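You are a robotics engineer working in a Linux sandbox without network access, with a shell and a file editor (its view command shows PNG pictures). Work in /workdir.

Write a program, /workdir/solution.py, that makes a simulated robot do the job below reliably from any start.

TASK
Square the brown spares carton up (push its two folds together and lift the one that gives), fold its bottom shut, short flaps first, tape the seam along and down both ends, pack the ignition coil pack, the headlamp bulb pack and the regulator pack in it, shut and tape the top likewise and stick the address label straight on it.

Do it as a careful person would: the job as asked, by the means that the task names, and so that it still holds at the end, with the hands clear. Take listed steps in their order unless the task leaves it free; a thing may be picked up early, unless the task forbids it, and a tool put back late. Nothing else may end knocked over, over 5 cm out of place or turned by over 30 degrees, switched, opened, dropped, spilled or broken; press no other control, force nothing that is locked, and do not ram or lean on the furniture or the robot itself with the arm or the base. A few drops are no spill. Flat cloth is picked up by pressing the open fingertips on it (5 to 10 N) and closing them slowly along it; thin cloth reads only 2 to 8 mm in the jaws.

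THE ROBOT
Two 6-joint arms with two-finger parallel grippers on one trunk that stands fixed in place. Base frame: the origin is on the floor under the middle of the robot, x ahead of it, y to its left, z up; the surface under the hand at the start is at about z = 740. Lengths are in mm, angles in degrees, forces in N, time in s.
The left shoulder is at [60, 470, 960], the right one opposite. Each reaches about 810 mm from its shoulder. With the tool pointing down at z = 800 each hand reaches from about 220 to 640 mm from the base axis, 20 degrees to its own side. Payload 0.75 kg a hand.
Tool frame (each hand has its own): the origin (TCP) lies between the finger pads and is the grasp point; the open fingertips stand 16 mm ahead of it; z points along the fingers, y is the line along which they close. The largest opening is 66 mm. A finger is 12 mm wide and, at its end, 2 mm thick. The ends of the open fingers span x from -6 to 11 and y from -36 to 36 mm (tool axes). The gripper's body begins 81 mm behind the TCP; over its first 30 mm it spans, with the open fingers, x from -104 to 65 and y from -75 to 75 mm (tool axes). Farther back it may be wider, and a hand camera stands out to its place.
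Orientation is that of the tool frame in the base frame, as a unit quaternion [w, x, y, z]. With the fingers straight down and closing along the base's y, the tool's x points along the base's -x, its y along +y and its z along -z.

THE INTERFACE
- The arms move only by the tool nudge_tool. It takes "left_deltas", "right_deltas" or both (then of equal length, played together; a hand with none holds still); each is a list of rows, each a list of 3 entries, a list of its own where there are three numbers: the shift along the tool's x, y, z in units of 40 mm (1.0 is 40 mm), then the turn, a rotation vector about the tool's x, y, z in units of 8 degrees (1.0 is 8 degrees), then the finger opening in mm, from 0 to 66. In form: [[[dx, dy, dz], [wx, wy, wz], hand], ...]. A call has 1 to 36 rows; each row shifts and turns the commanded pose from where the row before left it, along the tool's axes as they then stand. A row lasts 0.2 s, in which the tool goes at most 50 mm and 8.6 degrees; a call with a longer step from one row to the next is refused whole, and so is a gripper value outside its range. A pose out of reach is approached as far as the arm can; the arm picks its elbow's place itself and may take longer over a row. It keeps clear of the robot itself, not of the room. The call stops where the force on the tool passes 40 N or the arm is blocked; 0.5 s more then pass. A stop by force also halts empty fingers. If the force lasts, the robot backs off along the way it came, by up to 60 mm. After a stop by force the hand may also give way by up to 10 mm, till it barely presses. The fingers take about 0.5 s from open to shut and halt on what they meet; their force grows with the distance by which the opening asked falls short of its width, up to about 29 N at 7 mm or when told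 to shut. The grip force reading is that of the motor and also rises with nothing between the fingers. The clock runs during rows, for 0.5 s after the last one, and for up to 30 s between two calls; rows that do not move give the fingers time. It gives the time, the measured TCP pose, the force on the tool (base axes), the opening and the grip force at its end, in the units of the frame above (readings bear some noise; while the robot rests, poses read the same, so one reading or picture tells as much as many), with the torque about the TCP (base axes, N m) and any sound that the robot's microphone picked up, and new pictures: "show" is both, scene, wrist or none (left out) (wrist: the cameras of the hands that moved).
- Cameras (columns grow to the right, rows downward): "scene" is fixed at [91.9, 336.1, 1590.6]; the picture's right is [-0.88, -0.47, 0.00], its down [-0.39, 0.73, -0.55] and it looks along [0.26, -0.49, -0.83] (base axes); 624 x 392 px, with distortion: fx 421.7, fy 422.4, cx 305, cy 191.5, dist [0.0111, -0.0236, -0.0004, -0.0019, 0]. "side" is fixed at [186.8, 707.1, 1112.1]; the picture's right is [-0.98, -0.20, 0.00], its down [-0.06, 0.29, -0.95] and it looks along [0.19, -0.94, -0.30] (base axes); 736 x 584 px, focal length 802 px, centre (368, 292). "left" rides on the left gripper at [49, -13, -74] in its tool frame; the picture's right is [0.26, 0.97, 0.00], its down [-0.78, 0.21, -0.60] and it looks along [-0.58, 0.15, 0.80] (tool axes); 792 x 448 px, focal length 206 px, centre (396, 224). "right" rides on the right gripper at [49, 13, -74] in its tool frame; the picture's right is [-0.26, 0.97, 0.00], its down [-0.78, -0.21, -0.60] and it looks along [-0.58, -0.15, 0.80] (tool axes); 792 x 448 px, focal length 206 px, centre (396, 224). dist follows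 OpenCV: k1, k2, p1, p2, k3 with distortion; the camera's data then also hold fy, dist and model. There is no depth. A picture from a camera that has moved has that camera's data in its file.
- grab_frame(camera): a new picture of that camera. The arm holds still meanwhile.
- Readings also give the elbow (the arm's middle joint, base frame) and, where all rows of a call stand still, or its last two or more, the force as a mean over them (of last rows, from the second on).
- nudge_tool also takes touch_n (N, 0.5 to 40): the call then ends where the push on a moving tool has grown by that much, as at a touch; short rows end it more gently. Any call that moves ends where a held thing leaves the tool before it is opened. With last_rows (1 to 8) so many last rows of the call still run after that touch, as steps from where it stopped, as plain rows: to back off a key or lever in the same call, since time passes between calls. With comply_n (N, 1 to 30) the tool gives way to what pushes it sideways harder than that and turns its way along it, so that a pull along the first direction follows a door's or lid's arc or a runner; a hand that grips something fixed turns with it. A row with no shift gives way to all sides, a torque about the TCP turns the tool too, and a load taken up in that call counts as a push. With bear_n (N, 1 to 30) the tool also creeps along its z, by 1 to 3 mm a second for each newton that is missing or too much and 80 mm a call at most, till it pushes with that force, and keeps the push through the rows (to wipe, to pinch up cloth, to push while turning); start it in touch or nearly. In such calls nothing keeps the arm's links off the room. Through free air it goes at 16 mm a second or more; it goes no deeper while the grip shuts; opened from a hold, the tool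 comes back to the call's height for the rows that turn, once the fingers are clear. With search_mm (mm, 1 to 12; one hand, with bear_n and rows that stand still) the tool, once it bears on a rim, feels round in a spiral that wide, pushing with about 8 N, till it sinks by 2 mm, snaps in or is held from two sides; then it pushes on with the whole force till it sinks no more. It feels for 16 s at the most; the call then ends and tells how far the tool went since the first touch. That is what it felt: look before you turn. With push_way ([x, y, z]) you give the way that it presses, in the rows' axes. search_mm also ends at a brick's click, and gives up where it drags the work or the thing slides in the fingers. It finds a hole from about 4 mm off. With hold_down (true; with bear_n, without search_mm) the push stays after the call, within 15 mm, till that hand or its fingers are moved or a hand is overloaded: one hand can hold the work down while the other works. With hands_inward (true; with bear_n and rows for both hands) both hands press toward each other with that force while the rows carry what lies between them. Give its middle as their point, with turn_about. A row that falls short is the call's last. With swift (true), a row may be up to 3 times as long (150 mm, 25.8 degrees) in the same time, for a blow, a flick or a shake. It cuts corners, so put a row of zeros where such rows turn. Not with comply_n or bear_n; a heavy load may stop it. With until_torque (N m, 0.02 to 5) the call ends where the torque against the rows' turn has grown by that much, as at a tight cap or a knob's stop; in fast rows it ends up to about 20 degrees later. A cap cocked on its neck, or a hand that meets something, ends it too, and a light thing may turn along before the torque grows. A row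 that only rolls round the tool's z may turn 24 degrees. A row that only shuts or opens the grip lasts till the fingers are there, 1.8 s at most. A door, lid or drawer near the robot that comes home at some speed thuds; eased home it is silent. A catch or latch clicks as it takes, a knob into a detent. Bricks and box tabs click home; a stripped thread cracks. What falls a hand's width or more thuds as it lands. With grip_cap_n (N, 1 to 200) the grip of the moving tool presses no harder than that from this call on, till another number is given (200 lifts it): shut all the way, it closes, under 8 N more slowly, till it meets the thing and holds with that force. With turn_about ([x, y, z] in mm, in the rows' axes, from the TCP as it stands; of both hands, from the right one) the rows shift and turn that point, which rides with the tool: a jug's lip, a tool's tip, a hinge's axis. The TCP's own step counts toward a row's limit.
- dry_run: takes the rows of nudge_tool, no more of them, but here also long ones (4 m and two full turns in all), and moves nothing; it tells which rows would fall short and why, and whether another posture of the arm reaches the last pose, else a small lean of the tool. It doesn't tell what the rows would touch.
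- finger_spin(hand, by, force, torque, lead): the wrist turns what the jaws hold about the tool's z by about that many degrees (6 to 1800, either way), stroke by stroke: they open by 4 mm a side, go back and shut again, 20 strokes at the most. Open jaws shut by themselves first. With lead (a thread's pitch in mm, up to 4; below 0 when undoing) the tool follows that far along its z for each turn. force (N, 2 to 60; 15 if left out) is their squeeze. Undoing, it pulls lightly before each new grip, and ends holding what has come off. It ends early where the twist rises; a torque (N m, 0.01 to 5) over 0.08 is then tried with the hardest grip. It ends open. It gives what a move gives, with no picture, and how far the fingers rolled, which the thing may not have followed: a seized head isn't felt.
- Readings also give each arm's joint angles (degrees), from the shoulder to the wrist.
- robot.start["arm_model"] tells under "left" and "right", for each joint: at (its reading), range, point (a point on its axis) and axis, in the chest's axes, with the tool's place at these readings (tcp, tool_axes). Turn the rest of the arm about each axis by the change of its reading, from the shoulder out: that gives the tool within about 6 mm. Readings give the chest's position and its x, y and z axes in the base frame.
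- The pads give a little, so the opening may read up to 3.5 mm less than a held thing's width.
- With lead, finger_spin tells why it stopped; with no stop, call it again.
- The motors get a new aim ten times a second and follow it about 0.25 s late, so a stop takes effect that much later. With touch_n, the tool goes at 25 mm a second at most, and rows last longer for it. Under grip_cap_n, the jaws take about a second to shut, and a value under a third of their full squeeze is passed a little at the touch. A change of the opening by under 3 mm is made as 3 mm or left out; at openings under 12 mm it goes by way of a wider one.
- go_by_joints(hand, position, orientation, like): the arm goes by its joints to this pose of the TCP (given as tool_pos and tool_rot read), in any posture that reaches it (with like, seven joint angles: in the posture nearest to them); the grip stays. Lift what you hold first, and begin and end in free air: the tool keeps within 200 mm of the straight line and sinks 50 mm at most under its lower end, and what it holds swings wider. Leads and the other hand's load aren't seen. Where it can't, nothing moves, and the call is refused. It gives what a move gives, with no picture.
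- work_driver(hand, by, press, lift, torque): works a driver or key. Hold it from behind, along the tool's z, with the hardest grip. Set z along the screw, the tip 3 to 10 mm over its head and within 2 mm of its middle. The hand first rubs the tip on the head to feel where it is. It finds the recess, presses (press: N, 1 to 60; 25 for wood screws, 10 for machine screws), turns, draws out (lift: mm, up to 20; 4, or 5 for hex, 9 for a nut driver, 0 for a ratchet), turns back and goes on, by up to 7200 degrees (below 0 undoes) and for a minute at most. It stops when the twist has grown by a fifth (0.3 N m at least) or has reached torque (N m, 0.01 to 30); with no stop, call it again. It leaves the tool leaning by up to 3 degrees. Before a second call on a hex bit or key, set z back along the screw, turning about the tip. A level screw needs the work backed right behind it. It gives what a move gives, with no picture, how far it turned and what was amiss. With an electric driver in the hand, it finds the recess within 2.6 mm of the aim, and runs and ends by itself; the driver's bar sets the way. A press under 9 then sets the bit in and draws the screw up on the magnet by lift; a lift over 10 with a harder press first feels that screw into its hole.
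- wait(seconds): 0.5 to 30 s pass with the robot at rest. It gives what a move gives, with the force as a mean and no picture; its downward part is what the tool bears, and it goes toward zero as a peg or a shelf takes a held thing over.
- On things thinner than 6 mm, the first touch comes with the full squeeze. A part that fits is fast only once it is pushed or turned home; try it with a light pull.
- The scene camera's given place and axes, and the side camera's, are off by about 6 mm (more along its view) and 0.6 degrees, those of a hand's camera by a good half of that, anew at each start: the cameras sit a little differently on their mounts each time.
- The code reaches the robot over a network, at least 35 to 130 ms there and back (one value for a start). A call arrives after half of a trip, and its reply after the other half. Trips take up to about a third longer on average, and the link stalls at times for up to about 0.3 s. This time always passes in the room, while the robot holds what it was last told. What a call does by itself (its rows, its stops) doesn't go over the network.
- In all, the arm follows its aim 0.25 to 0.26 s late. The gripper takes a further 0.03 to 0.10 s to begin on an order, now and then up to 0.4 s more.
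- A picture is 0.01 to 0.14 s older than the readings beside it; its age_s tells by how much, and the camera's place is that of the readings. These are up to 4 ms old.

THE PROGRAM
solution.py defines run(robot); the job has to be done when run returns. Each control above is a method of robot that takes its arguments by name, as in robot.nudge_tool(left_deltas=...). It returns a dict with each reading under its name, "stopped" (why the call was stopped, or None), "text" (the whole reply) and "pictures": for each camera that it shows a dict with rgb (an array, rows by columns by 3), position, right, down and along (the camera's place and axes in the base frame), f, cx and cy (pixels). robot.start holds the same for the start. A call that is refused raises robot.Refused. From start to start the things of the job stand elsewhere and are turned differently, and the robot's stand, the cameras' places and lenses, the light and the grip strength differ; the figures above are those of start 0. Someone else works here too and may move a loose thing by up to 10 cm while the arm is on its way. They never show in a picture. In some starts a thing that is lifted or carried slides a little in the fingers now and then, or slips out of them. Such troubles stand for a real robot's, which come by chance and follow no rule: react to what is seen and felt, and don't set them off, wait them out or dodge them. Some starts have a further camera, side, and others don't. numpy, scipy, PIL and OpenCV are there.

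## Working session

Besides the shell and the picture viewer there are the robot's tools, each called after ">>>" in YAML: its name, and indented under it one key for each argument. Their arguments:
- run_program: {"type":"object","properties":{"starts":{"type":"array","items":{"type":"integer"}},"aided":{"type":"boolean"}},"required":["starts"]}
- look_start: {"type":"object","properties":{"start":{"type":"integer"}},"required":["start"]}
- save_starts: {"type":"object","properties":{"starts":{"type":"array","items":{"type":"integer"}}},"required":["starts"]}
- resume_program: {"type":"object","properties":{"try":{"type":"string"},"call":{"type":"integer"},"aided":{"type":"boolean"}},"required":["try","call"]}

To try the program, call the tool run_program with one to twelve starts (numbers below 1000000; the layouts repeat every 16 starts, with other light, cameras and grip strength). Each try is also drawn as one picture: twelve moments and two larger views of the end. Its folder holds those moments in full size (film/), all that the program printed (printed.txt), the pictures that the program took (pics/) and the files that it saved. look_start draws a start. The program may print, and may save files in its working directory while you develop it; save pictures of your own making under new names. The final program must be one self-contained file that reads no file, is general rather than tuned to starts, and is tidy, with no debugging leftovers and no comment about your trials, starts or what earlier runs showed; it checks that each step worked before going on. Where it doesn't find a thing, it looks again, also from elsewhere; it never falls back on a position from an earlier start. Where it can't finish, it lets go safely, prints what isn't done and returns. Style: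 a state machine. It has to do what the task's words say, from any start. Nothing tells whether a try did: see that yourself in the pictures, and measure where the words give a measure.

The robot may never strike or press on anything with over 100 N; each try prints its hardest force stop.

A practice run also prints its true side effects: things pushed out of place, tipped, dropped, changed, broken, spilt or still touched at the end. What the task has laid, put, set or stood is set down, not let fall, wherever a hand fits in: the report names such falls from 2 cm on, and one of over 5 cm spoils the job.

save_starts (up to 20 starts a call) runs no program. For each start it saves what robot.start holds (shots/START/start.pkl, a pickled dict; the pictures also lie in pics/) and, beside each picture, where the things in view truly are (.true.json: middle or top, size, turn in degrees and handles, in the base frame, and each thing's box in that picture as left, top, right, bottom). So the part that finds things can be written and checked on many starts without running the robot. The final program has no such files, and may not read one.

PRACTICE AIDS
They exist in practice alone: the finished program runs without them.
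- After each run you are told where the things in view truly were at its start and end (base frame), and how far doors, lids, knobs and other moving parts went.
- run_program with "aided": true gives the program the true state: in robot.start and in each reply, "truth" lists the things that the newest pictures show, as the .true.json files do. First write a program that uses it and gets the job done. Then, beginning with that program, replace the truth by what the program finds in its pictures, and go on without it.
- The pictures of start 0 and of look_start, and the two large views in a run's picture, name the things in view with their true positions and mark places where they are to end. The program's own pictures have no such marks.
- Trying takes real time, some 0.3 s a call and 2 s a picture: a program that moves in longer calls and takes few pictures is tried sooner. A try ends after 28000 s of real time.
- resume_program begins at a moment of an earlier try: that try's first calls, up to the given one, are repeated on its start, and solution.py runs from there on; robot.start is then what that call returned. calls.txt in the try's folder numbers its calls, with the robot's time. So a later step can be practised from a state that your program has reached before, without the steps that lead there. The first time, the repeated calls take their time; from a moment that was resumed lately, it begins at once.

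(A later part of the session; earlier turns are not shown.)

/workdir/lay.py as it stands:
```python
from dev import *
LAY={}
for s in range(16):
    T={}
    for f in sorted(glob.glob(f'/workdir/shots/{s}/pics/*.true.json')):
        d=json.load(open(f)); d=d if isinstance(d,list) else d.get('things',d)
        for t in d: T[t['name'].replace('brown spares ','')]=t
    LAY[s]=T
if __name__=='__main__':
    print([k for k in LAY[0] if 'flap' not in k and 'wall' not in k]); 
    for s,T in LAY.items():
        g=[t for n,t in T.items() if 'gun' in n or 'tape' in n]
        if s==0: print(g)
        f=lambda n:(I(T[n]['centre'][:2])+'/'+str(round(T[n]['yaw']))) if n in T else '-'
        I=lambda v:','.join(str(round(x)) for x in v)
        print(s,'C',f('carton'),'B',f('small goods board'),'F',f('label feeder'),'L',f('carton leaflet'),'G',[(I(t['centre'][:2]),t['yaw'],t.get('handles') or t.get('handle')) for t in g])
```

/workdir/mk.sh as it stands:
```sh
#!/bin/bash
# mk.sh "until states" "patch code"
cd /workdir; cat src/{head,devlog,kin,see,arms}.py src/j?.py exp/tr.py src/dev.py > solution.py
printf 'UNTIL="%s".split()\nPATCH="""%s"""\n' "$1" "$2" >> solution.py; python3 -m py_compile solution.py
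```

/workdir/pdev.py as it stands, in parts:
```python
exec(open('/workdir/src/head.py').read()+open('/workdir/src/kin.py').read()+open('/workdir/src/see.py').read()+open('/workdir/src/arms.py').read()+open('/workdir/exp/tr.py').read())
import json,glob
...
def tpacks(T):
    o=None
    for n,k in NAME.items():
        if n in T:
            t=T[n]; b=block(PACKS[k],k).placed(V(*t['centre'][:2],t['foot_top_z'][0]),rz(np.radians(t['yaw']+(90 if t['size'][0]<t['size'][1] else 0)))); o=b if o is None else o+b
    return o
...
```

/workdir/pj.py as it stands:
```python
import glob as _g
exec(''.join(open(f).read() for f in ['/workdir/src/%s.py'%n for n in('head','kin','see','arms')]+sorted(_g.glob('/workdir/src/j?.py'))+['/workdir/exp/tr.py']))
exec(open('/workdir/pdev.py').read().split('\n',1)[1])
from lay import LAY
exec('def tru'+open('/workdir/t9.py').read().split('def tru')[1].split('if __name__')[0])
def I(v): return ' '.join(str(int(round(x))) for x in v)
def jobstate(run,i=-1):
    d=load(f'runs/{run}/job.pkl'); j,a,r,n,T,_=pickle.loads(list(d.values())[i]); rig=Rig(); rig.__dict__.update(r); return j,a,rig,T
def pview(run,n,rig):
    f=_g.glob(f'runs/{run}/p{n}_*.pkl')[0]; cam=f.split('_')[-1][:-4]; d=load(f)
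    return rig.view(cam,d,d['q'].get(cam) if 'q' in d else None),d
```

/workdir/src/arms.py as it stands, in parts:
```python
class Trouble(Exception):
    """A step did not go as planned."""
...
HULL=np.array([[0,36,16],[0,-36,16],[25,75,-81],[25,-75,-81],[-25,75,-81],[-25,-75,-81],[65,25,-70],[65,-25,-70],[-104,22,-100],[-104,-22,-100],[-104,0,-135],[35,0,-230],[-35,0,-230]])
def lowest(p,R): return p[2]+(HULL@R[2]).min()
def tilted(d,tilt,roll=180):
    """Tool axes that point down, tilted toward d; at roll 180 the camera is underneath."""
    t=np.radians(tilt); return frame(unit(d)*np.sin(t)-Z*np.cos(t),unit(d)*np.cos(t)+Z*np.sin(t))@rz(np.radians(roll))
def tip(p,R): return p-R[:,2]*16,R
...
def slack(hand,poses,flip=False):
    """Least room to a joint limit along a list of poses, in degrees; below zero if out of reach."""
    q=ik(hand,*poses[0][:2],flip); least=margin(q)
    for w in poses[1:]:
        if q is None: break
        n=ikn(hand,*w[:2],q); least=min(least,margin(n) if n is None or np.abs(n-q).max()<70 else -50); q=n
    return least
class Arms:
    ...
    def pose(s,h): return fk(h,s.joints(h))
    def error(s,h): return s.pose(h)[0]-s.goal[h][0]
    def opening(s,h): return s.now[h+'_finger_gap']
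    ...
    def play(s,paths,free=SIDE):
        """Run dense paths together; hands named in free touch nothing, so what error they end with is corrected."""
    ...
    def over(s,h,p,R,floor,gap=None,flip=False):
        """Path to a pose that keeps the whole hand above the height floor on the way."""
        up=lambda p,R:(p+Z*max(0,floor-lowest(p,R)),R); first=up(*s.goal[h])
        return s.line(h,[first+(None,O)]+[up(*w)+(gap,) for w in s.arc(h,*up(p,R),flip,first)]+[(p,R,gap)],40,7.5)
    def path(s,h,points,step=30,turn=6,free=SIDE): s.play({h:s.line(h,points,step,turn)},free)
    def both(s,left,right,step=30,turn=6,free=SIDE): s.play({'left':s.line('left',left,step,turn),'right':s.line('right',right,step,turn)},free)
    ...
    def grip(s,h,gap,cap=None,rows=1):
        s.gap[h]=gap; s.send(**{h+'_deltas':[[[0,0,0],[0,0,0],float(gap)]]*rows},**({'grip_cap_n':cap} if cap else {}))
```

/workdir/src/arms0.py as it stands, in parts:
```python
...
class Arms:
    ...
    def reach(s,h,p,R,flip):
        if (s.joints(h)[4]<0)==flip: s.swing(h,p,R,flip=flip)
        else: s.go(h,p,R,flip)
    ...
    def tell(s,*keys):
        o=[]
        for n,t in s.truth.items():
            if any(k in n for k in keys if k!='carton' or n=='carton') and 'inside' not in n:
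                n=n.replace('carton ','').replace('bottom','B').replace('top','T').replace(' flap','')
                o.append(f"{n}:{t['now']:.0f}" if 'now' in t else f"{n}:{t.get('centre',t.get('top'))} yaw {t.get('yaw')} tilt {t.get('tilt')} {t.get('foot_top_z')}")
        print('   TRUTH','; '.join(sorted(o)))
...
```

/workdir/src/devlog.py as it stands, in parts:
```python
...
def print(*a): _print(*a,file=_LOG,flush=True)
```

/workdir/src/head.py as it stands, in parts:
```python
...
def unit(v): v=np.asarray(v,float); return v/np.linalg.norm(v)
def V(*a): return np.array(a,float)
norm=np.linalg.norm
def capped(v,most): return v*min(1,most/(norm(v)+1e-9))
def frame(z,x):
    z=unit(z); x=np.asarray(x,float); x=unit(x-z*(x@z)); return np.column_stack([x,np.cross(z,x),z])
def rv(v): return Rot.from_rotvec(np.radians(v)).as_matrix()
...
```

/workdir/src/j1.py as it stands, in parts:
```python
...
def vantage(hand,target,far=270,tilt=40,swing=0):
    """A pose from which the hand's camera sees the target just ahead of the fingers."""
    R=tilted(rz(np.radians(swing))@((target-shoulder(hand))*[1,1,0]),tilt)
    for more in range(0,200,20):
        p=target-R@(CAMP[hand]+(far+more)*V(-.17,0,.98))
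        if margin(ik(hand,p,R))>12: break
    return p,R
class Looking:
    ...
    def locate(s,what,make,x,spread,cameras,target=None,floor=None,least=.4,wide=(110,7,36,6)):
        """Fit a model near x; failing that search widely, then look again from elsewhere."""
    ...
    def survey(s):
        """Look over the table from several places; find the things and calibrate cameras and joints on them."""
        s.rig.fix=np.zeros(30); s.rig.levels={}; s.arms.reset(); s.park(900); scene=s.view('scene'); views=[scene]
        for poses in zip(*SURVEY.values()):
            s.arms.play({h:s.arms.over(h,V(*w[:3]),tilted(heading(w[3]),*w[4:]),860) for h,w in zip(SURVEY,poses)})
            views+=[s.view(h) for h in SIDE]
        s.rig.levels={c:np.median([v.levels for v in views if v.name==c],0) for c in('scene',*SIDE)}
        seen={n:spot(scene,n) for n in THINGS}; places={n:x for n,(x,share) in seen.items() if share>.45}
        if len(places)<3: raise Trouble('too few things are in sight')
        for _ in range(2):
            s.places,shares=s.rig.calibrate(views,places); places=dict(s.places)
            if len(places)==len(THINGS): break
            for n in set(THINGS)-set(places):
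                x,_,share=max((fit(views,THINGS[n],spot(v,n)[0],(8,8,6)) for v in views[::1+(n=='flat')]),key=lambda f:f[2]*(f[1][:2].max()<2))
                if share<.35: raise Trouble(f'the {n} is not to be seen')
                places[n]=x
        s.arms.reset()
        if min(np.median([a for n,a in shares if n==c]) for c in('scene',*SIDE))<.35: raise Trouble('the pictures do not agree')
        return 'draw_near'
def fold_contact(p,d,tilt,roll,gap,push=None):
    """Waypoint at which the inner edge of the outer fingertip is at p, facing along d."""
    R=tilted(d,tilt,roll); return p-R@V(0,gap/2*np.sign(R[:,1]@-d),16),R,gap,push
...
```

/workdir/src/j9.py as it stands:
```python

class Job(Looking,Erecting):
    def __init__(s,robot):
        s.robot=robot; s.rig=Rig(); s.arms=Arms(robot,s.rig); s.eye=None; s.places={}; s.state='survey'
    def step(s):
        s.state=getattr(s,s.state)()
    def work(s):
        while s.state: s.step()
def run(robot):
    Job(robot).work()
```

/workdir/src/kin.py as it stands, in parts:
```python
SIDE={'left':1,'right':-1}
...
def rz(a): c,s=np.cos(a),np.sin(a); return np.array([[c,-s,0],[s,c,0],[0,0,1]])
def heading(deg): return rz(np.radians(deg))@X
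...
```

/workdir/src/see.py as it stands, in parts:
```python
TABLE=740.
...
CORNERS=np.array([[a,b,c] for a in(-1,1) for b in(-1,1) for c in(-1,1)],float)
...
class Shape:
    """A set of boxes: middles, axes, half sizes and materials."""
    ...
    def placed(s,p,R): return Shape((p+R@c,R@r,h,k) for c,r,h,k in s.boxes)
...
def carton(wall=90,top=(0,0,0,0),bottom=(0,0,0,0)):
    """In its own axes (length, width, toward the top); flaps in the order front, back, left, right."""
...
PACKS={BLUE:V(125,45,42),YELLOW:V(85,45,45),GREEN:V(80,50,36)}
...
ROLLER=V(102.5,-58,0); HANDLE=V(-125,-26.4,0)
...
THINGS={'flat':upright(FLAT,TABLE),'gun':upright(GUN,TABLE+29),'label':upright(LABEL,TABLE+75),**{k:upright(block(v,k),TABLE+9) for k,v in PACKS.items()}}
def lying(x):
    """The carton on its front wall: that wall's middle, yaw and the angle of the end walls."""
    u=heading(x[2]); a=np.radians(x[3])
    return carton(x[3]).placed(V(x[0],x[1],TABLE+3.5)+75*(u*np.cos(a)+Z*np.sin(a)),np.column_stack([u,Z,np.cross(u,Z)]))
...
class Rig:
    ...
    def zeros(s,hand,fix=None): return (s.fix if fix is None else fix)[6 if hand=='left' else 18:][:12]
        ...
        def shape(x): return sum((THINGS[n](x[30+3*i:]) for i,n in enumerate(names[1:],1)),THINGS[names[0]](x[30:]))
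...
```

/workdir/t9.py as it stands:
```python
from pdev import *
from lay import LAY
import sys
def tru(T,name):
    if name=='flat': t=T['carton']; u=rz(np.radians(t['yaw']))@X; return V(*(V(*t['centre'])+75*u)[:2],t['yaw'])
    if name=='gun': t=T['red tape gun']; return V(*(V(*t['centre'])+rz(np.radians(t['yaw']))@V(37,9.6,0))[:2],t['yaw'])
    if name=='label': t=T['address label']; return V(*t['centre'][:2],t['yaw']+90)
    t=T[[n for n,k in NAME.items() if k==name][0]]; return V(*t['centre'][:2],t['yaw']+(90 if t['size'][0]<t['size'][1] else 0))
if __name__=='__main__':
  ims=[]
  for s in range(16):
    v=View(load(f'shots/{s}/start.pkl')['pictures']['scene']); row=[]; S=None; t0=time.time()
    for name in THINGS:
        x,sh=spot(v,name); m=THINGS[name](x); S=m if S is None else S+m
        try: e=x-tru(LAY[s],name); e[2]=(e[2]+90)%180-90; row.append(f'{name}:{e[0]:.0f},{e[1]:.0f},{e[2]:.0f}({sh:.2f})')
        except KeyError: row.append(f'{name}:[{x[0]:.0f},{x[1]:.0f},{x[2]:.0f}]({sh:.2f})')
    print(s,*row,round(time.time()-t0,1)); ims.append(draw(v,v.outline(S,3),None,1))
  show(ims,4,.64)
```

View /workdir/v/m.png

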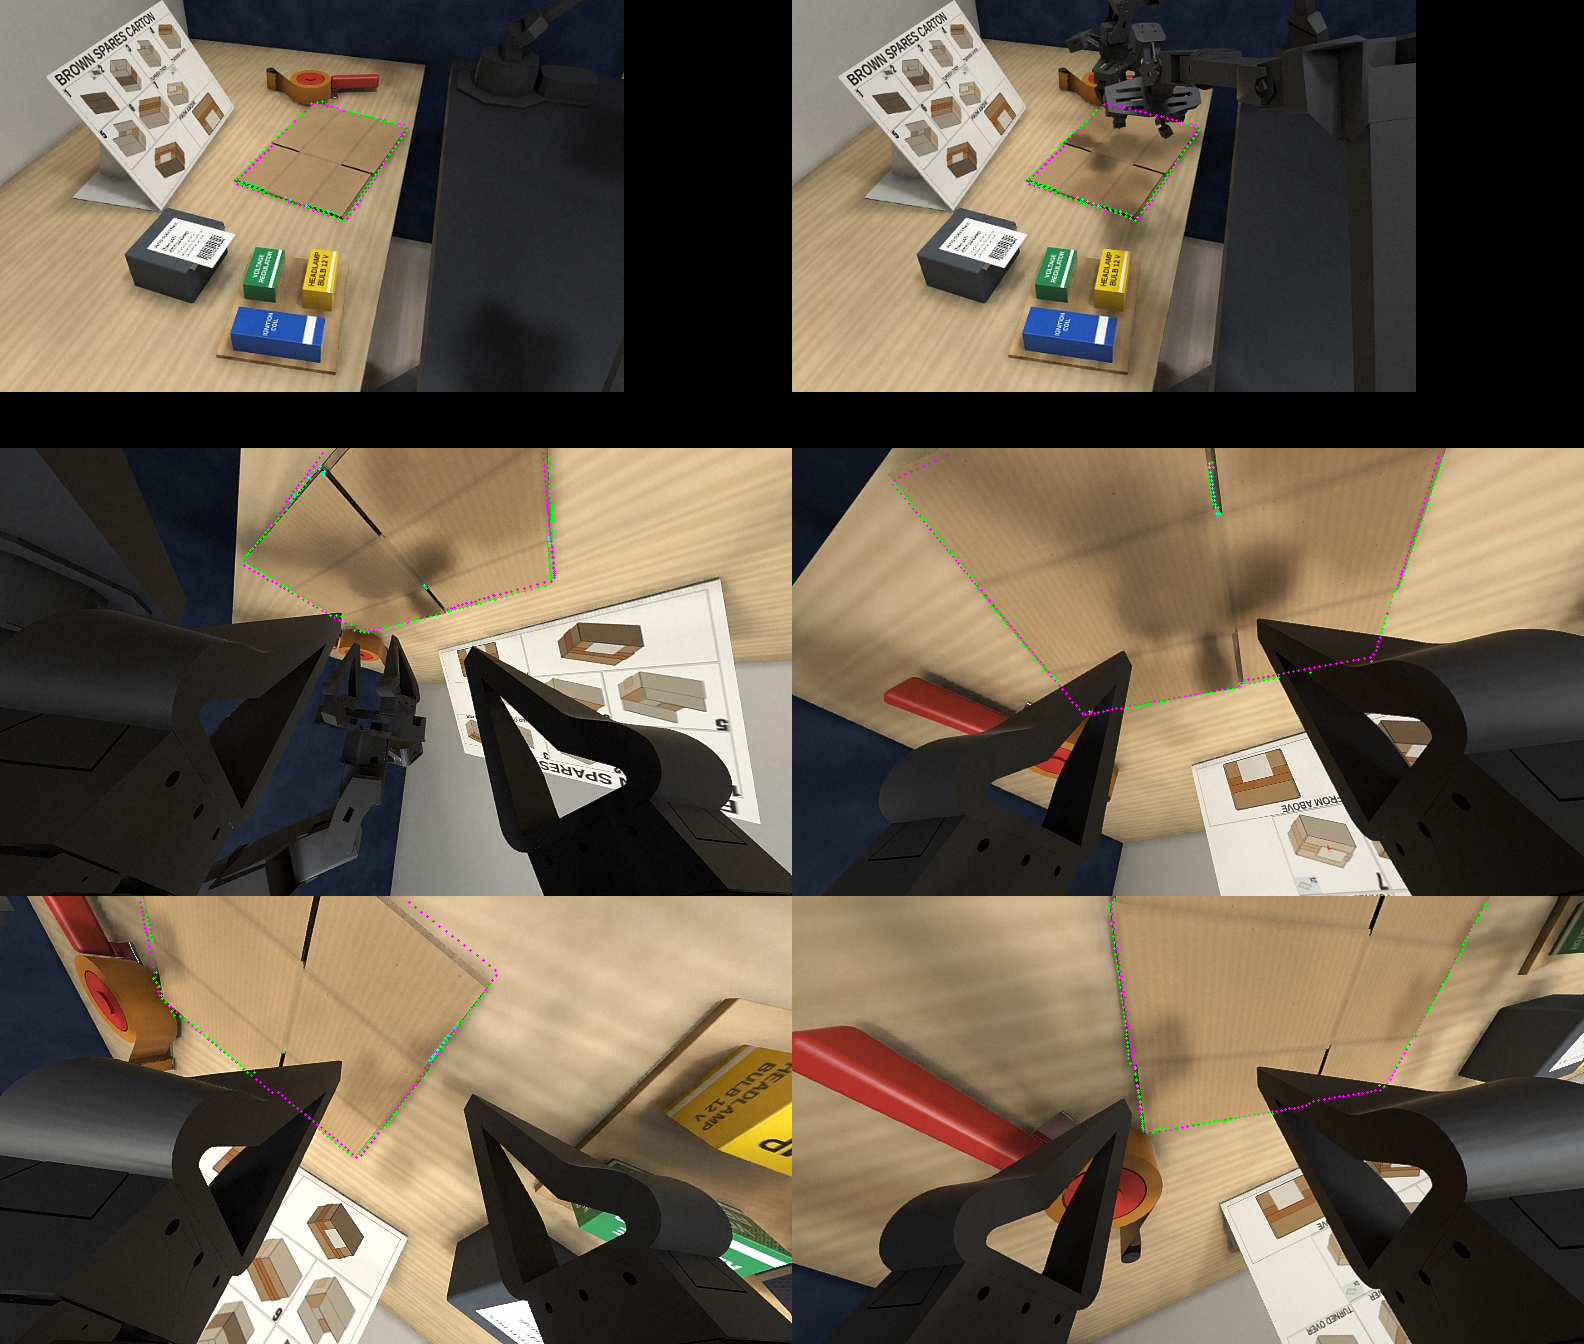

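```bash
cd /workdir; python3 - <<'E'
s=open('src/arms.py').read()
old=s[s.index("HULL="):s.index("def lowest")]
s=s.replace(old,'''HULL=np.array([[x,y*side,z] for side in(-1,1) for x,y,z in((0,36,16),(25,30,-50),(-25,30,-50),(28,75,-81),(-28,75,-81),(28,40,-81),(-28,40,-81),(28,75,-100),(-28,75,-100),
              (62,22,-72),(-104,22,-105),(-70,22,-100),(-104,22,-135),(32,25,-160),(-32,25,-160),(35,25,-230),(-35,25,-230))])
def clearance(shape,poses):
    """Least distance between the hand's body, at any of the poses, and the shape."""
    points=np.vstack([w[0]+HULL[HULL[:,2]<-60]@w[1].T for w in poses])
    return (np.abs(np.einsum('nbi,bij->nbj',points[:,None]-shape.C,shape.R))-shape.H).max(2).min()
''')
open('src/arms.py','w').write(s)
s=open('src/j1.py').read()
s=s[:s.index("def fold_contact")]
open('src/j1.py','w').write(s)
E
cat > src/j2.py <<'E'

def fold_contact(p,d,tilt,roll,gap,push=None):
    """Waypoint at which the inner edge of the outer fingertip is at p, facing along d."""
    R=tilted(d,tilt,roll); return p-R@V(0,gap/2*np.sign(R[:,1]@-d),16),R,gap,push
def opening_path(left,right,u,slide,lift,force,angles):
    """Both hands' waypoints while the right fold rises; the left fold slides and lifts to keep that hand off the packs."""
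    out=[],[]
    for a in angles:
        k=np.interp(a,(25,75),(0,1)); slope=np.arcsin(lift*k/220); t=np.radians(a)-slope; near=left+(u*slide+Z*lift)*k
        far=right-Z*5+u*(slide*k+220*np.cos(slope)+150*np.cos(t)-370)+Z*150*np.sin(t); push=capped(far-near,min(force,norm(far-near)/(52*np.sin(t+slope))))
        out[0].append(fold_contact(near,u,np.interp(a,(40,80),(24,43-lift/4)),90,0,push*[1,1,lift*k/30]-Z*(lift==0))); out[1].append(fold_contact(far,-u,17,-90,66,-push))
    return out
def folds(x):
    u=heading(x[2]); c=V(x[0],x[1],TABLE); return c-u*185,c+u*185,u
def free_slide(x,lift=0):
    """How far the flat carton at x can slide along itself within the left hand's reach."""
    return next((d for d in range(70,-1,-10) if slack('left',opening_path(*folds(x),d+10,lift,9,range(25,96,10))[0])>4),-10)
def upending_path(c,u,goal_x,tilt=15):
    """Poses of a hand that pinches the upper wall at its near crease and rolls the tube onto its far end."""
    h=np.cross(Z,u); edge=V(c[0],c[1],TABLE)+h*126; grip=Z*155.3-h*178; out=[]
    for k in np.linspace(0,1,20):
        T=rv(-u*90*k); t=np.radians(tilt*np.interp(k,(.7,1),(1,0)))
        out.append(tip(edge+h*(goal_x-78.5-edge[0])*min(1,k*2.2)+Z*4*np.sin(np.pi*k)+T@grip,T@frame(h*np.cos(t)-Z*np.sin(t),u)))
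    return out
class Erecting:
    """From the flat carton to a tube that stands bottom up."""
    def packs(s): return Shape(b for k in PACKS for b in THINGS[k](s.places[k]).boxes)
    def find_flat(s):
        s.places['flat']=x=s.locate('carton',THINGS['flat'],s.places['flat'],(8,8,5),('scene',*SIDE),V(*s.places['flat'][:2],TABLE),880); return x
    def draw_near(s):
        """Draw the flat carton toward the robot, and straight, if the left hand would not reach it."""
        x=s.places['flat']; goal=V(min(x[0],420),x[1],max(x[2],-88))
        while goal[0]>375 and free_slide(goal,30)<50: goal[0]-=5
        if x[0]<445 and free_slide(x,30)>=min(20,free_slide(goal,30)-10): return 'square'
        turn=np.radians(goal[2]-x[2]); goal[0]=min(goal[0],x[0]-turn*100); off=turn*110**2/max(x[0]-goal[0],1)
        def press(x,up,push=O): u=heading(x[2]); return tip(V(x[0],x[1],TABLE+9+up)-u*off,tilted(np.cross(Z,u),0))+(66,push)
        s.arms.play({'left':s.arms.over('left',*vantage('left',V(*x[:2],TABLE),400),880),'right':s.arms.over('right',*press(x,110)[:2],850,66)})
        seen=s.find_flat()
        if norm(seen[:2]-x[:2])>15: return 'draw_near'
        s.arms.path('right',[press(seen,15)]); s.arms.path('right',[press(seen,0,-Z*9)],4,free=())
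        s.arms.path('right',[press(goal,0,-Z*9-X*3),press(goal,0,-Z*4),press(goal,10),press(goal,110)],10,3,free=()); s.tell()
        s.places['flat']=goal; return 'square'
    def square(s):
        """Push the two folds together, lift the right one, and bend the creases far enough for the tube to stay square."""
        A=s.arms; x=s.places['flat']; left,right,u=folds(x)
        L=lambda p,push=O:fold_contact(p,u,24,90,0,push); R=lambda p,push=O:fold_contact(p,-u,17,-90,66,push)
        A.play({'left':A.over('left',*L(left-u*12+Z*130)[:2],850,66),'right':A.over('right',*R(right+u*15+Z*130)[:2],850,66)})
        seen=s.find_flat()
        if norm(seen[:2]-x[:2])>25 or free_slide(seen,30)<0: return 'draw_near'
        left,right,u=folds(seen); slide,lift=free_slide(seen),0
        if slide<0 or clearance(s.packs(),opening_path(left,right,u,slide,0,9,range(50,96,5))[0])<2: slide,lift=free_slide(seen,30),30
        print('slide',slide,lift)
        A.grip('left',0); A.both([L(left-u*12+Z*60)],[R(right+u*15+Z*60)]); A.both([L(left-u*12+Z*14)],[R(right+u*15+Z*14)],15)
        A.both([L(left-u*12+Z*2,-Z*5)],[R(right+u*15+Z*2,-Z*5)],3,free=()); s.tell()
        left=left+Z*(A.error('left')[2]+3); right=right+Z*(A.error('right')[2]+10.5)
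        A.both([L(left-u*12),L(left),L(left,u*6)],[R(right+u*15),R(right),R(right,-u*6)],3,free=()); s.tell()
        span=lambda:norm(A.goal['right'][0]-R(O)[0]+A.error('right')-left-A.error('left')); flat=span(); raised=right-u*14+Z*58
        for force in(14,17,20,23,26):
            A.both([L(left,u*force-Z)],[R(raised,-unit(raised-left)*force)],4,free=()); print('gave',force,flat-span())
            if flat-span()>5: break
        else: raise Trouble('the carton does not give')
        s.tell()
        A.both(*opening_path(left,right,u,slide,lift,force,np.linspace(28,60,14)),free=()); s.tell()
        A.both(*opening_path(left,right,u,slide,lift,force,np.linspace(62,95,14)),free=()); s.tell()
        hinge=right-Z*5+u*(slide-150); c=hinge-u*110
        def lean(a,share):
            t=np.radians(a); p=hinge+150*(u*np.cos(t)+Z*np.sin(t)); return R(p,unit(hinge-u*(50+(a-94)*1.8)-p)*9*share)
        A.both([(None,None,None,O)],[lean(95,1)],free=()); p=A.goal['left'][0]
        A.path('left',[(p-u*6+Z*12,),(p-u*60+Z*160,),vantage('left',c+Z*75,400)+(66,)],free=()); s.tell()
        A.path('right',[lean(a,1) for a in np.linspace(95,140,18)],free=()); s.tell()
        A.path('right',[lean(a,.3) for a in np.linspace(140,92,14)]+[R(hinge+u*30+Z*165),R(hinge+u*60+Z*230)],free=()); s.tell()
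        s.places['tube']=V(c[0],c[1],seen[2],86); return 'upend'
    def find_tube(s):
        x=s.places['tube']; s.places['tube']=x=s.locate('carton',lying,x,(8,8,5,8),('scene',*SIDE),V(x[0],x[1],820),930); return x
    def upend(s):
        """Pinch the upper wall through its near flap and roll the tube onto its far end, so that the bottom is up."""
        A=s.arms; h='right'; middle=lambda x:lying(x).C[3]
        x=s.places['tube']; p,R=upending_path(middle(x),heading(x[2]),400)[0]
        A.play({h:A.over(h,p-R[:,2]*120+Z*110,R,930,66)}); seen=s.find_tube()
        if norm(seen[:2]-x[:2])>25: return 'upend'
        u=heading(seen[2]); away=np.cross(Z,u); c=middle(seen); path=upending_path(c,u,400); p,R=path[0]
        A.path(h,[(p-R[:,2]*110,R,50)]); A.path(h,[(p-away*100+Z*6,)]); A.path(h,[(p,)],15); A.grip(h,0,20); s.tell()
        if not 1.5<A.opening(h)<8: raise Trouble('the wall is not in the fingers')
        A.play({h:path},()); A.path(h,[(A.pose(h)[0]+Z*2,)],free=()); s.tell()
        c=A.pose(h)[0]-away*76.8; s.places['box']=V(c[0],c[1],seen[2],seen[3]); return 'place_box'
    def place_box(s): return None
E
cat > o1.py <<'E'
from pj import *
for s in range(16):
    x=tru(LAY[s],'flat'); goal=V(min(x[0],420),x[1],max(x[2],-88))
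    while goal[0]>375 and free_slide(goal,30)<50: goal[0]-=5
    if x[0]<445 and free_slide(x,30)>=min(20,free_slide(goal,30)-10): goal=x
    turn=np.radians(goal[2]-x[2]); goal[0]=min(goal[0],x[0]-turn*100); off=turn*110**2/max(x[0]-goal[0],1)
    l,r,u=folds(goal); S=tpacks(LAY[s]); o=[]
    for lift in(0,30):
        sl=free_slide(goal,lift); o.append((sl,round(clearance(S,opening_path(l,r,u,sl,lift,9,range(50,96,5))[0]))))
    c=(l+r)/2+u*(sl-75)
    print(s,I(x),'->',I(goal),round(off),o,round(clearance(S,[fold_contact(l-u*12,u,24,90,0)])),round(slack('right',upending_path(c,u,400))),round(slack('right',[(lambda p,R:(p-R[:,2]*120+Z*z,R))(*upending_path(c,u,400)[0]) for z in(110,0)])))
E
python3 o1.py; ./mk.sh
```

```text
0 387 -225 -90 -> 387 -225 -90 0 [(70, 12), (70, 23)] 13 37 36
1 423 -220 -103 -> 397 -220 -88 121 [(70, 75), (70, 77)] 34 37 35
2 403 -175 -97 -> 403 -175 -97 0 [(70, 2), (70, 20)] 13 37 34
3 439 -216 -85 -> 439 -216 -85 0 [(70, 43), (70, 45)] 13 38 31
4 432 -139 -81 -> 432 -139 -81 0 [(70, 24), (70, 34)] 13 29 41
5 464 -196 -85 -> 420 -196 -85 0 [(70, 32), (70, 40)] 7 38 35
6 380 -175 -111 -> 380 -175 -111 0 [(40, 39), (60, 39)] 26 37 21
7 451 -199 -87 -> 420 -199 -87 0 [(70, 42), (70, 44)] 9 39 37
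8 382 -275 -93 -> 382 -275 -93 0 [(10, 48), (20, 63)] 45 40 34
9 501 -224 -80 -> 420 -224 -80 0 [(70, 20), (70, 26)] 4 31 23
10 467 -283 -94 -> 375 -283 -88 14 [(40, -5), (40, 11)] 4 29 29
11 364 -254 -99 -> 364 -254 -99 0 [(40, 38), (40, 40)] 20 44 28
12 439 -291 -80 -> 375 -291 -80 0 [(50, 33), (50, 35)] 10 19 16
13 481 -229 -80 -> 420 -229 -80 0 [(70, -1), (70, 14)] 4 30 22
14 465 -213 -85 -> 420 -213 -85 0 [(70, 40), (70, 42)] 9 37 32
15 444 -221 -97 -> 420 -221 -88 80 [(70, 39), (70, 41)] 15 38 34
```

```bash
cd /workdir; for r in 050 052 056 057 059; do echo "== $r"; sed -n '/^def run/,$p' runs/${r}_start0/solution.py | cut -c1-230; done; grep -v TRUTH runs/057_start0/log.txt | cut -c1-150 | head -30
```

```text
== 050
def run(robot):
    A=Arms(robot); h='right'
    c,B=gunsee(A,'b'); hand=mkhand(c,B[:,0],c[2]+50.5)
    L=lambda lat,up,F=O:hand(-1,-25,lat,up,0,66,1,F,54,58)
    A.path('left',[L(66,8,-Z*6)]+[L(*long(a,57,6)[:2],long(a)[2]*(a-50)/40) for a in(80,65,50)]+[L(10,75)],free=False)
    c,B=gunsee(A,'t0'); hand=mkhand(c,B[:,0],c[2]+50.5)
    def P(a,F,up=0):
        lat,z,_=long(a,60,3.5); return hand(-1,80,76.8,z+up+4,0,min(66,2*(76.8-lat)),0,-Z*F,0,45)
    A.path('left',[hand(-1,20,20,100,0,66,0,O,25,50),P(50,0,50)]); A.path('left',[P(50,0,12)]); gunsee(A,'t1')
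    A.path('left',[P(a,np.interp(a,(50,60,90),(0,10,13))) for a in np.linspace(50,90,12)]+[P(90,16)],free=False); gunsee(A,'t2')
== 052
def run(robot):
    A=Arms(robot); h='right'
    c,B,_=box(A,'b'); t=-unit(B[:,0]*[1,1,0]); C=c+Z*52
    G=lambda al,up,lean,side=0:gunpose(C+t*al+Z*up+np.cross(Z,t)*side,t,lean)
    A.swing(h,*G(-200,40,10),flip=False); print(A.joints(h)); gunsee(A,'g1')
    A.path(h,[G(-160,-45,10)]); A.path(h,[G(-150,-45,10)]); gunsee(A,'g2'); A.pic('right','g2r')
== 056
def run(robot):
    A=Arms(robot); h='right'
    c,B=gunsee(A,'b')
    t=-unit(B[:,0]*[1,1,0]); C=c+Z*52; held=inhand(A)
    A.path('left',[(None,None,None,O),(A.goal['left'][0]+Z*30+t*60,),(A.goal['left'][0]+Z*40+t*200,)],free=False)
    G=lambda al,up,lean,F=O:gunat(held,C+t*al+Z*up,t,lean,F)
    def rep(n):
        c,B=gunsee(A,n); H=inhand(A); p,R=A.pose(h); r=p+R@H[1]-c; print('   => along',round(r@t),'up',round(r[2]-52),'F',A.force(h))
    rep('g1')
    A.path(h,[G(40,15,10,t*2-Z*6)],step=6,free=False); rep('g2')
    A.path(h,[G(40,15,10),G(40,60,10)],step=6,free=False); rep('g3')
    A.path(h,[G(-60,90,10)],step=12,free=False); rep('g4')
    A.path(h,[G(-260,60,0)],step=20,free=False); rep('g5'); A.pic('right','r5')
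== 057
def run(robot):
    A=Arms(robot); h='right'
    c,B=gunsee(A,'b')
    t=-unit(B[:,0]*[1,1,0]); C=c+Z*52; held=inhand(A)
    G=lambda al,up,lean,F=O:gunat(held,C+t*al+Z*up,t,lean,F)
    def rep(n):
        c,B=gunsee(A,n); H=inhand(A); p,R=A.pose(h); r=p+R@H[1]-c; print('   => along',round(r@t),'up',round(r[2]-52),'F',A.force(h))
    A.path(h,[G(48,17,5),G(45,55,-5)],step=6,free=False); rep('g3')
    A.path(h,[G(-60,80,-10)],step=12,free=False); rep('g4')
    A.path(h,[G(-260,60,-10),G(-300,-30,-10)],step=20,free=False); rep('g5'); A.pic('right','r5')
== 059
def run(robot):
    A=Arms(robot); h='right'; A.sync('left')
    c,B=gunsee(A,'b'); hand=mkhand(c,B[:,0],c[2]+50.5)
    t=-unit(B[:,0]*[1,1,0]); C=c+Z*52; held=inhand(A)
    A.path('left',[hand(-1,80,76.8,40,0,36,0,O,0,45)]); A.path('left',[hand(-1,80,76.8,6,0,36,0,O,0,45),hand(-1,80,76.8,6,0,36,0,-Z*20,0,45)],step=8,free=False)
    G=lambda al,up,lean,F=O:gunat(held,C+t*al+Z*up,t,lean,F)
    def rep(n):
        c,B=gunsee(A,n); H=inhand(A); p,R=A.pose(h); r=p+R@H[1]-c; print('   => along',round(r@t),'up',round(r[2]-52),'F',A.force(h))
    A.path(h,[G(-200,-50,10),G(-145,-50,-3)],step=20); rep('g0'); held=inhand(A)
    A.path(h,[G(-123,-50,-3),G(-123,-50,-3,t*3)],step=4,free=False); rep('g1')
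    A.path(h,[G(-115,-50,-3,t*6)],step=4,free=False); rep('g2')
    A.path(h,[G(-115,-30,-3,t*6)],step=4,free=False); rep('g3')
    A.path(h,[G(-108,-30,-3,t*9)],step=4,free=False);A.path(h,[G(-108,-10,-3,t*9)],step=4,free=False); rep('g4')
    A.path(h,[G(-150,-10,-3)],step=4,free=False); A.pic('right','r5')
    A.path(h,[G(-280,-60,15)],step=10); A.pic('right','r6')
resumed (np.float64(0.4000000000000341), '/workdir/runs/056_start0/states.pkl')
BOX b [ 362.1 -153.1  866.2] l [-0.16, -0.99, -0.0] h [0.0, 0.0, -1.0] th 87.6
    red tape gun {'centre': [366.0, -136.0, 1078.0], 'size': [307.0, 125.0, 58.0], 'yaw': -100.0, 'tilt': 90, 'foot_top_z': [917.0, 1239.0], 'handles'
   roller [ 372.1 -101.8  933.9] in tool [-62.8 -30.2 201. ] turn [-2.8 16.2 -1.4]
226.6 r 358 -164 1176 err 3 2 -2 est 0 0 2 g 21.6 
BOX g3 [ 362.1 -153.1  866.2] l [-0.16, -0.99, -0.0] h [0.0, 0.0, -1.0] th 87.6
    red tape gun {'centre': [363.0, -171.0, 1094.0], 'size': [307.0, 125.0, 58.0], 'yaw': 84.0, 'tilt': 90, 'foot_top_z': [935.0, 1253.0], 'handles': 
   roller [ 374.4 -104.   962.3] in tool [-62.7 -31.9 211.1] turn [-2.3 16.9 -1.1]
   => along 50 up 44 F [ 8.2 13.   5. ]
229.5 r 335 -285 1198 err 0 3 1 est 0 -1 -1 g 21.6 
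   >> heard: snap
BOX g4 [ 362.1 -153.1  866.2] l [-0.16, -0.99, -0.0] h [0.0, 0.0, -1.0] th 87.6
    red tape gun {'centre': [342.0, -287.0, 1114.0], 'size': [307.0, 125.0, 58.0], 'yaw': 83.0, 'tilt': 90, 'foot_top_z': [952.0, 1277.0], 'handles': 
   roller [ 355.3 -208.   989.3] in tool [-64.2 -27.4 211.9] turn [-2.6 16.2 -1.3]
   => along -55 up 71 F [6.2 6.9 3.9]
!! reach right 9 16 [ 306.2 -467.4 1178.2] [  -9.6  -30.3   98.1   12.6   92.9 -175.5]
```

```bash
cd /workdir; cat > src/j3.py <<'E'

HEIGHT={'bottom':866.,'top':792.3}
def standing(end):
    """Maker of the carton with that end up: x, y, yaw, the walls' angle and the four upper flaps' angles."""
    return lambda x:carton(x[3],x[4:8],[0 if end=='bottom' else 90]*4).placed(V(x[0],x[1],HEIGHT[end]),rz(np.radians(x[2])))
def flap_point(angle,radius,off):
    """Inward and upward from its crease: a point just outside a flap; and the way into its face."""
    t=np.radians(angle); return radius*np.sin(t)-off*np.cos(t),radius*np.cos(t)+off*np.sin(t),V(np.cos(t),-np.sin(t))
class Rim:
    """The upper end of the standing carton; along runs to its far right end, across to its far left side."""
    def __init__(s,x,end):
        s.c=V(x[0],x[1],HEIGHT[end]+50.5); s.yaw=x[2]; s.along=heading(x[2]); s.across=np.cross(Z,s.along)
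    def at(s,along,across,up): return s.c+s.along*along+s.across*across+Z*up
    def on_short(s,hand,inward,up,way=(0,0)):
        d=s.along*SIDE[hand]; return tip(s.at(0,0,up-3.5)+d*(inward-111.7),tilted(d,55,180 if hand=='left' else 0))+(66,d*way[0]+Z*way[1])
    def fold_short(s,hand):
        points=[flap_point(a,50,5) for a in np.linspace(0,95,14)]
        return [s.on_short(hand,i,u,way*min(4,1+k*.3)) for k,(i,u,way) in enumerate(points)]
    def dip(s,end,up,push=0):
        """The right hand astride an end wall, its inner finger on the short flap."""
        return tip(s.at(end*100,10,up-3.5),tilted(s.across,8))+(46,-Z*push)
    def on_long(s,hand,inward,up,way=(0,0)):
        d=-s.across*SIDE[hand]; p=s.at(0,0,up)+d*(inward-76.8)
        if hand=='right': return tip(p,tilted(d,55))+(66,d*way[0]+Z*way[1])
        R=tilted(heading(s.yaw-45),58); return tip(p-R[:,1]*33*np.sign(R[:,1]@d),R)+(66,d*way[0]+Z*way[1])
    def fold_long(s,hand):
        angles=np.linspace(0,92,16); points=[flap_point(a,57,5+a/18) for a in angles]
        return [s.on_long(hand,i,u,way*np.interp(a,(0,12),(1,6))) for a,(i,u,way) in zip(angles,points)]
    def on_both(s,angle,push=0,up=0):
        """The left hand with one finger on each long flap, near their end."""
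        inward,high,_=flap_point(angle,60,3.5); return tip(s.at(-80,0,high+up+4),tilted(s.along,45))+(min(66,2*(76.8-inward)),-Z*push)
    def beside_seam(s,up,push=0):
        """The left hand on the far flap, clear of the tape."""
        return tip(s.at(-10,52,up+10),tilted(heading(s.yaw-35),52))+(30,-Z*push)
class Folding:
    """Shutting the flaps of the end that is up."""
    def work_place(s):
        """Where both hands reach the carton all round, clear of the board."""
        x=V(*WORK,90,0,0,0,0); board=np.vstack([THINGS[k](p).points(np.zeros(8,int),CORNERS) for k,p in s.home.items() if k in PACKS])
        while x[1]>-260 and (np.abs((board-Rim(x,'top').c)@rz(np.radians(x[2])))[:,:2]-(113.5,78.5)).max(1).min()<28: x[1]-=5
        return x
    def place_box(s):
        """Slide and turn the tube, still pinched, to the place of work."""
        A=s.arms; x=s.places['box']; goal=s.work_place(); p,R=A.goal['right']; p=p+R[:,2]*16; c=V(x[0],x[1],p[2]); path=[]
        for k in np.linspace(0,1,14)[1:]:
            T=rz(np.radians(goal[2]-x[2])*k); path.append(tip(c+V(*(goal-x)[:2],0)*k+T@(p-c),T@R))
        A.path('right',path,free=()); A.grip('right',30,200); A.path('right',[(A.goal['right'][0]+Z*110,)],20)
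        s.places['box']=goal; s.end='bottom'; return 'short_flaps'
    def find_box(s,flaps=1.,cameras=('scene',*SIDE)):
        x=s.places['box']; top=HEIGHT[s.end]+50
        s.places['box']=x=s.locate('carton',standing(s.end),x,(8,8,5,4,*[flaps]*4),cameras,V(x[0],x[1],top),top+100); return Rim(x,s.end)
    def short_flaps(s):
        """Fold both short flaps at once, so that the two pushes cancel."""
        A=s.arms; rim=Rim(s.places['box'],s.end); old=rim.c
        A.play({h:A.over(h,*rim.on_short(h,-85,120)[:2],rim.c[2]+100,66) for h in SIDE}); rim=s.find_box(3); s.tell()
        if norm(rim.c-old)>25: return 'short_flaps'
        A.both(*[[rim.on_short(h,-28,50)] for h in SIDE]); A.both(*[rim.fold_short(h) for h in SIDE],free=()); s.tell('sh',('scene','side'))
        A.both(*[[rim.on_short(h,*flap_point(a,50,5)[:2]) for a in(70,45)]+[rim.on_short(h,-10,75),rim.on_short(h,-85,120)] for h in SIDE],15,free=())
        s.places['box'][6:]=48; return 'crease_short'
    def crease_short(s):
        """Press each short flap well past level, so that it springs back to level."""
        A=s.arms; rim=s.find_box(6); s.tell()
        A.play({'left':A.over('left',*vantage('left',rim.c,430),rim.c[2]+100)})
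        for end in(1,-1):
            A.play({'right':A.over('right',*rim.dip(end,90)[:2],rim.c[2]+85,46)}); A.path('right',[rim.dip(end,45)])
            A.path('right',[rim.dip(end,0,4),rim.dip(end,-33,5),rim.dip(end,-33,5)],6,free=()); s.tell(f'd{end}',('scene','side'))
            A.path('right',[rim.dip(end,0),rim.dip(end,95)],12,free=())
        s.places['box'][6:]=90; return 'long_flaps'
    def long_flaps(s):
        """Fold both long flaps at once; they spring back to a tent."""
        A=s.arms; rim=Rim(s.places['box'],s.end)
        A.play({h:A.over(h,*rim.on_long(h,-70,125)[:2],rim.c[2]+100,66) for h in SIDE}); rim=s.find_box(4); s.tell()
        A.both(*[[rim.on_long(h,-25,57)] for h in SIDE]); A.both(*[rim.fold_long(h) for h in SIDE],free=()); s.tell('lo',('scene','side'))
        A.both(*[[rim.on_long(h,*flap_point(a,57,8)[:2]) for a in(70,45)]+[rim.on_long(h,5,80),rim.on_long(h,-70,125)] for h in SIDE],15,free=())
        s.places['box'][4:6]=48; rim=s.find_box(8); s.tell(); return 'take_gun'
    def take_gun(s): return None
WORK=V(385,-175,-50)
E
sed -i 's/^    def place_box(s): return None$//' src/j2.py; sed -i "s/s.places\['box'\]=V(c\[0\],c\[1\],seen\[2\],seen\[3\])/s.places['box']=V(c[0],c[1],seen[2],seen[3],0,0,0,0)/" src/j2.py
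sed -i 's/class Job(Looking,Erecting)/class Job(Looking,Erecting,Folding)/; s/s.places={};/s.places={}; s.home={}; s.end=None;/' src/j9.py
sed -i "s/^        s.arms.reset()$/        s.arms.reset(); s.home=dict(s.places)/" src/j1.py
cat > o3.py <<'E'
from pj import *
def gunat(phi,roller,t,lean):
    l=np.radians(lean); a=-(Z*np.cos(l)+t*np.sin(l)); b=-t*np.cos(l)+Z*np.sin(l); G=np.column_stack([a,b,np.cross(a,b)])
    f=np.radians(phi); TG=frame(V(np.sin(f),0,-np.cos(f)),V(-1,0,0)); return roller+G@(V(-115,-26.4,-6)-ROLLER),G@TG
def ops(x,end,phi):
    r=Rim(x,end); o={}
    for h in SIDE:
        o['s'+h[0]]=slack(h,[r.on_short(h,-85,120)]+r.fold_short(h)); o['l'+h[0]]=slack(h,[r.on_long(h,-70,125)]+r.fold_long(h))
    o['dip']=min(slack('right',[r.dip(e,90),r.dip(e,-33)]) for e in(1,-1)); o['tent']=slack('left',[r.on_both(50,0,50),r.on_both(50),r.on_both(90)]); o['hold']=slack('left',[r.beside_seam(60),r.beside_seam(0)])
    G=lambda al,up,lean:gunat(phi,r.at(al,0,up),-r.along,lean)
    o['g1']=slack('right',[G(160,-50,5),G(125,-50,-3),G(125,20,0),G(100,25,10),G(0,14,15)]); o['g2']=slack('right',[G(0,14,15),G(-100,14,25),G(-125,14,35),G(-125,-20,42),G(-125,-50,42),G(-125,-50,25),G(-160,0,25)])
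    return o
for phi in(58,71):
  for x in((385,-175,-50),(385,-160,-50),(385,-215,-50),(370,-215,-50),(400,-175,-50),(385,-175,-60),(385,-215,-60),(385,-175,-40),(370,-215,-40)):
    print(phi,x,*[f'{k}:{a:.0f}/{b:.0f}' for (k,a),b in zip(ops(x,'bottom',phi).items(),ops(x,'top',phi).values()) if phi==58 or k[0]=='g'])
j=Job.__new__(Job)
for s in range(16):
    j.home={k:tru(LAY[s],k) for k in PACKS}; print(j.work_place()[1],end=' ')
E
python3 o3.py
```

```text
58 (385, -175, -50) sl:34/27 ll:-99/-99 sr:-2/8 lr:9/20 dip:47/42 tent:36/30 hold:23/17 g1:-50/-50 g2:7/13
58 (385, -160, -50) sl:37/29 ll:-99/-99 sr:-0/9 lr:18/-50 dip:46/40 tent:39/33 hold:26/20 g1:-50/-50 g2:8/14
58 (385, -215, -50) sl:27/20 ll:-99/-99 sr:-5/5 lr:7/17 dip:49/46 tent:28/23 hold:-99/8 g1:-50/-50 g2:3/8
58 (370, -215, -50) sl:28/21 ll:-99/-99 sr:-1/8 lr:-1/16 dip:50/48 tent:29/24 hold:15/11 g1:-50/-50 g2:5/11
58 (400, -175, -50) sl:33/26 ll:-99/-99 sr:-99/5 lr:1/22 dip:46/41 tent:35/29 hold:20/15 g1:-50/-50 g2:5/10
58 (385, -175, -60) sl:36/28 ll:-99/-99 sr:12/20 lr:33/14 dip:45/40 tent:38/32 hold:12/10 g1:-50/-50 g2:-99/23
58 (385, -215, -60) sl:29/22 ll:-99/-99 sr:8/17 lr:28/-50 dip:48/44 tent:31/25 hold:-99/-99 g1:-50/-50 g2:15/21
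58 (385, -175, -40) sl:31/24 ll:18/12 sr:-99/-99 lr:32/-50 dip:46/41 tent:33/27 hold:28/22 g1:-4/-50 g2:-50/-1
58 (370, -215, -40) sl:23/17 ll:9/4 sr:-99/-99 lr:27/9 dip:48/45 tent:25/20 hold:22/17 g1:-2/-50 g2:-50/-4
71 (385, -175, -50) g1:-50/-50 g2:-99/8
71 (385, -160, -50) g1:-50/-50 g2:-99/9
71 (385, -215, -50) g1:-50/-50 g2:1/5
71 (370, -215, -50) g1:-50/-50 g2:2/7
71 (400, -175, -50) g1:-50/-50 g2:-99/6
71 (385, -175, -60) g1:-50/-50 g2:-99/-99
71 (385, -215, -60) g1:-50/-50 g2:-99/16
71 (385, -175, -40) g1:-3/-50 g2:-50/-3
71 (370, -215, -40) g1:-2/-50 g2:-50/-4
-175.0 -175.0 -175.0 -175.0 -175.0 -175.0 -175.0 -175.0 -175.0 -175.0 -205.0 -175.0 -175.0 -175.0 -175.0 -175.0 
```

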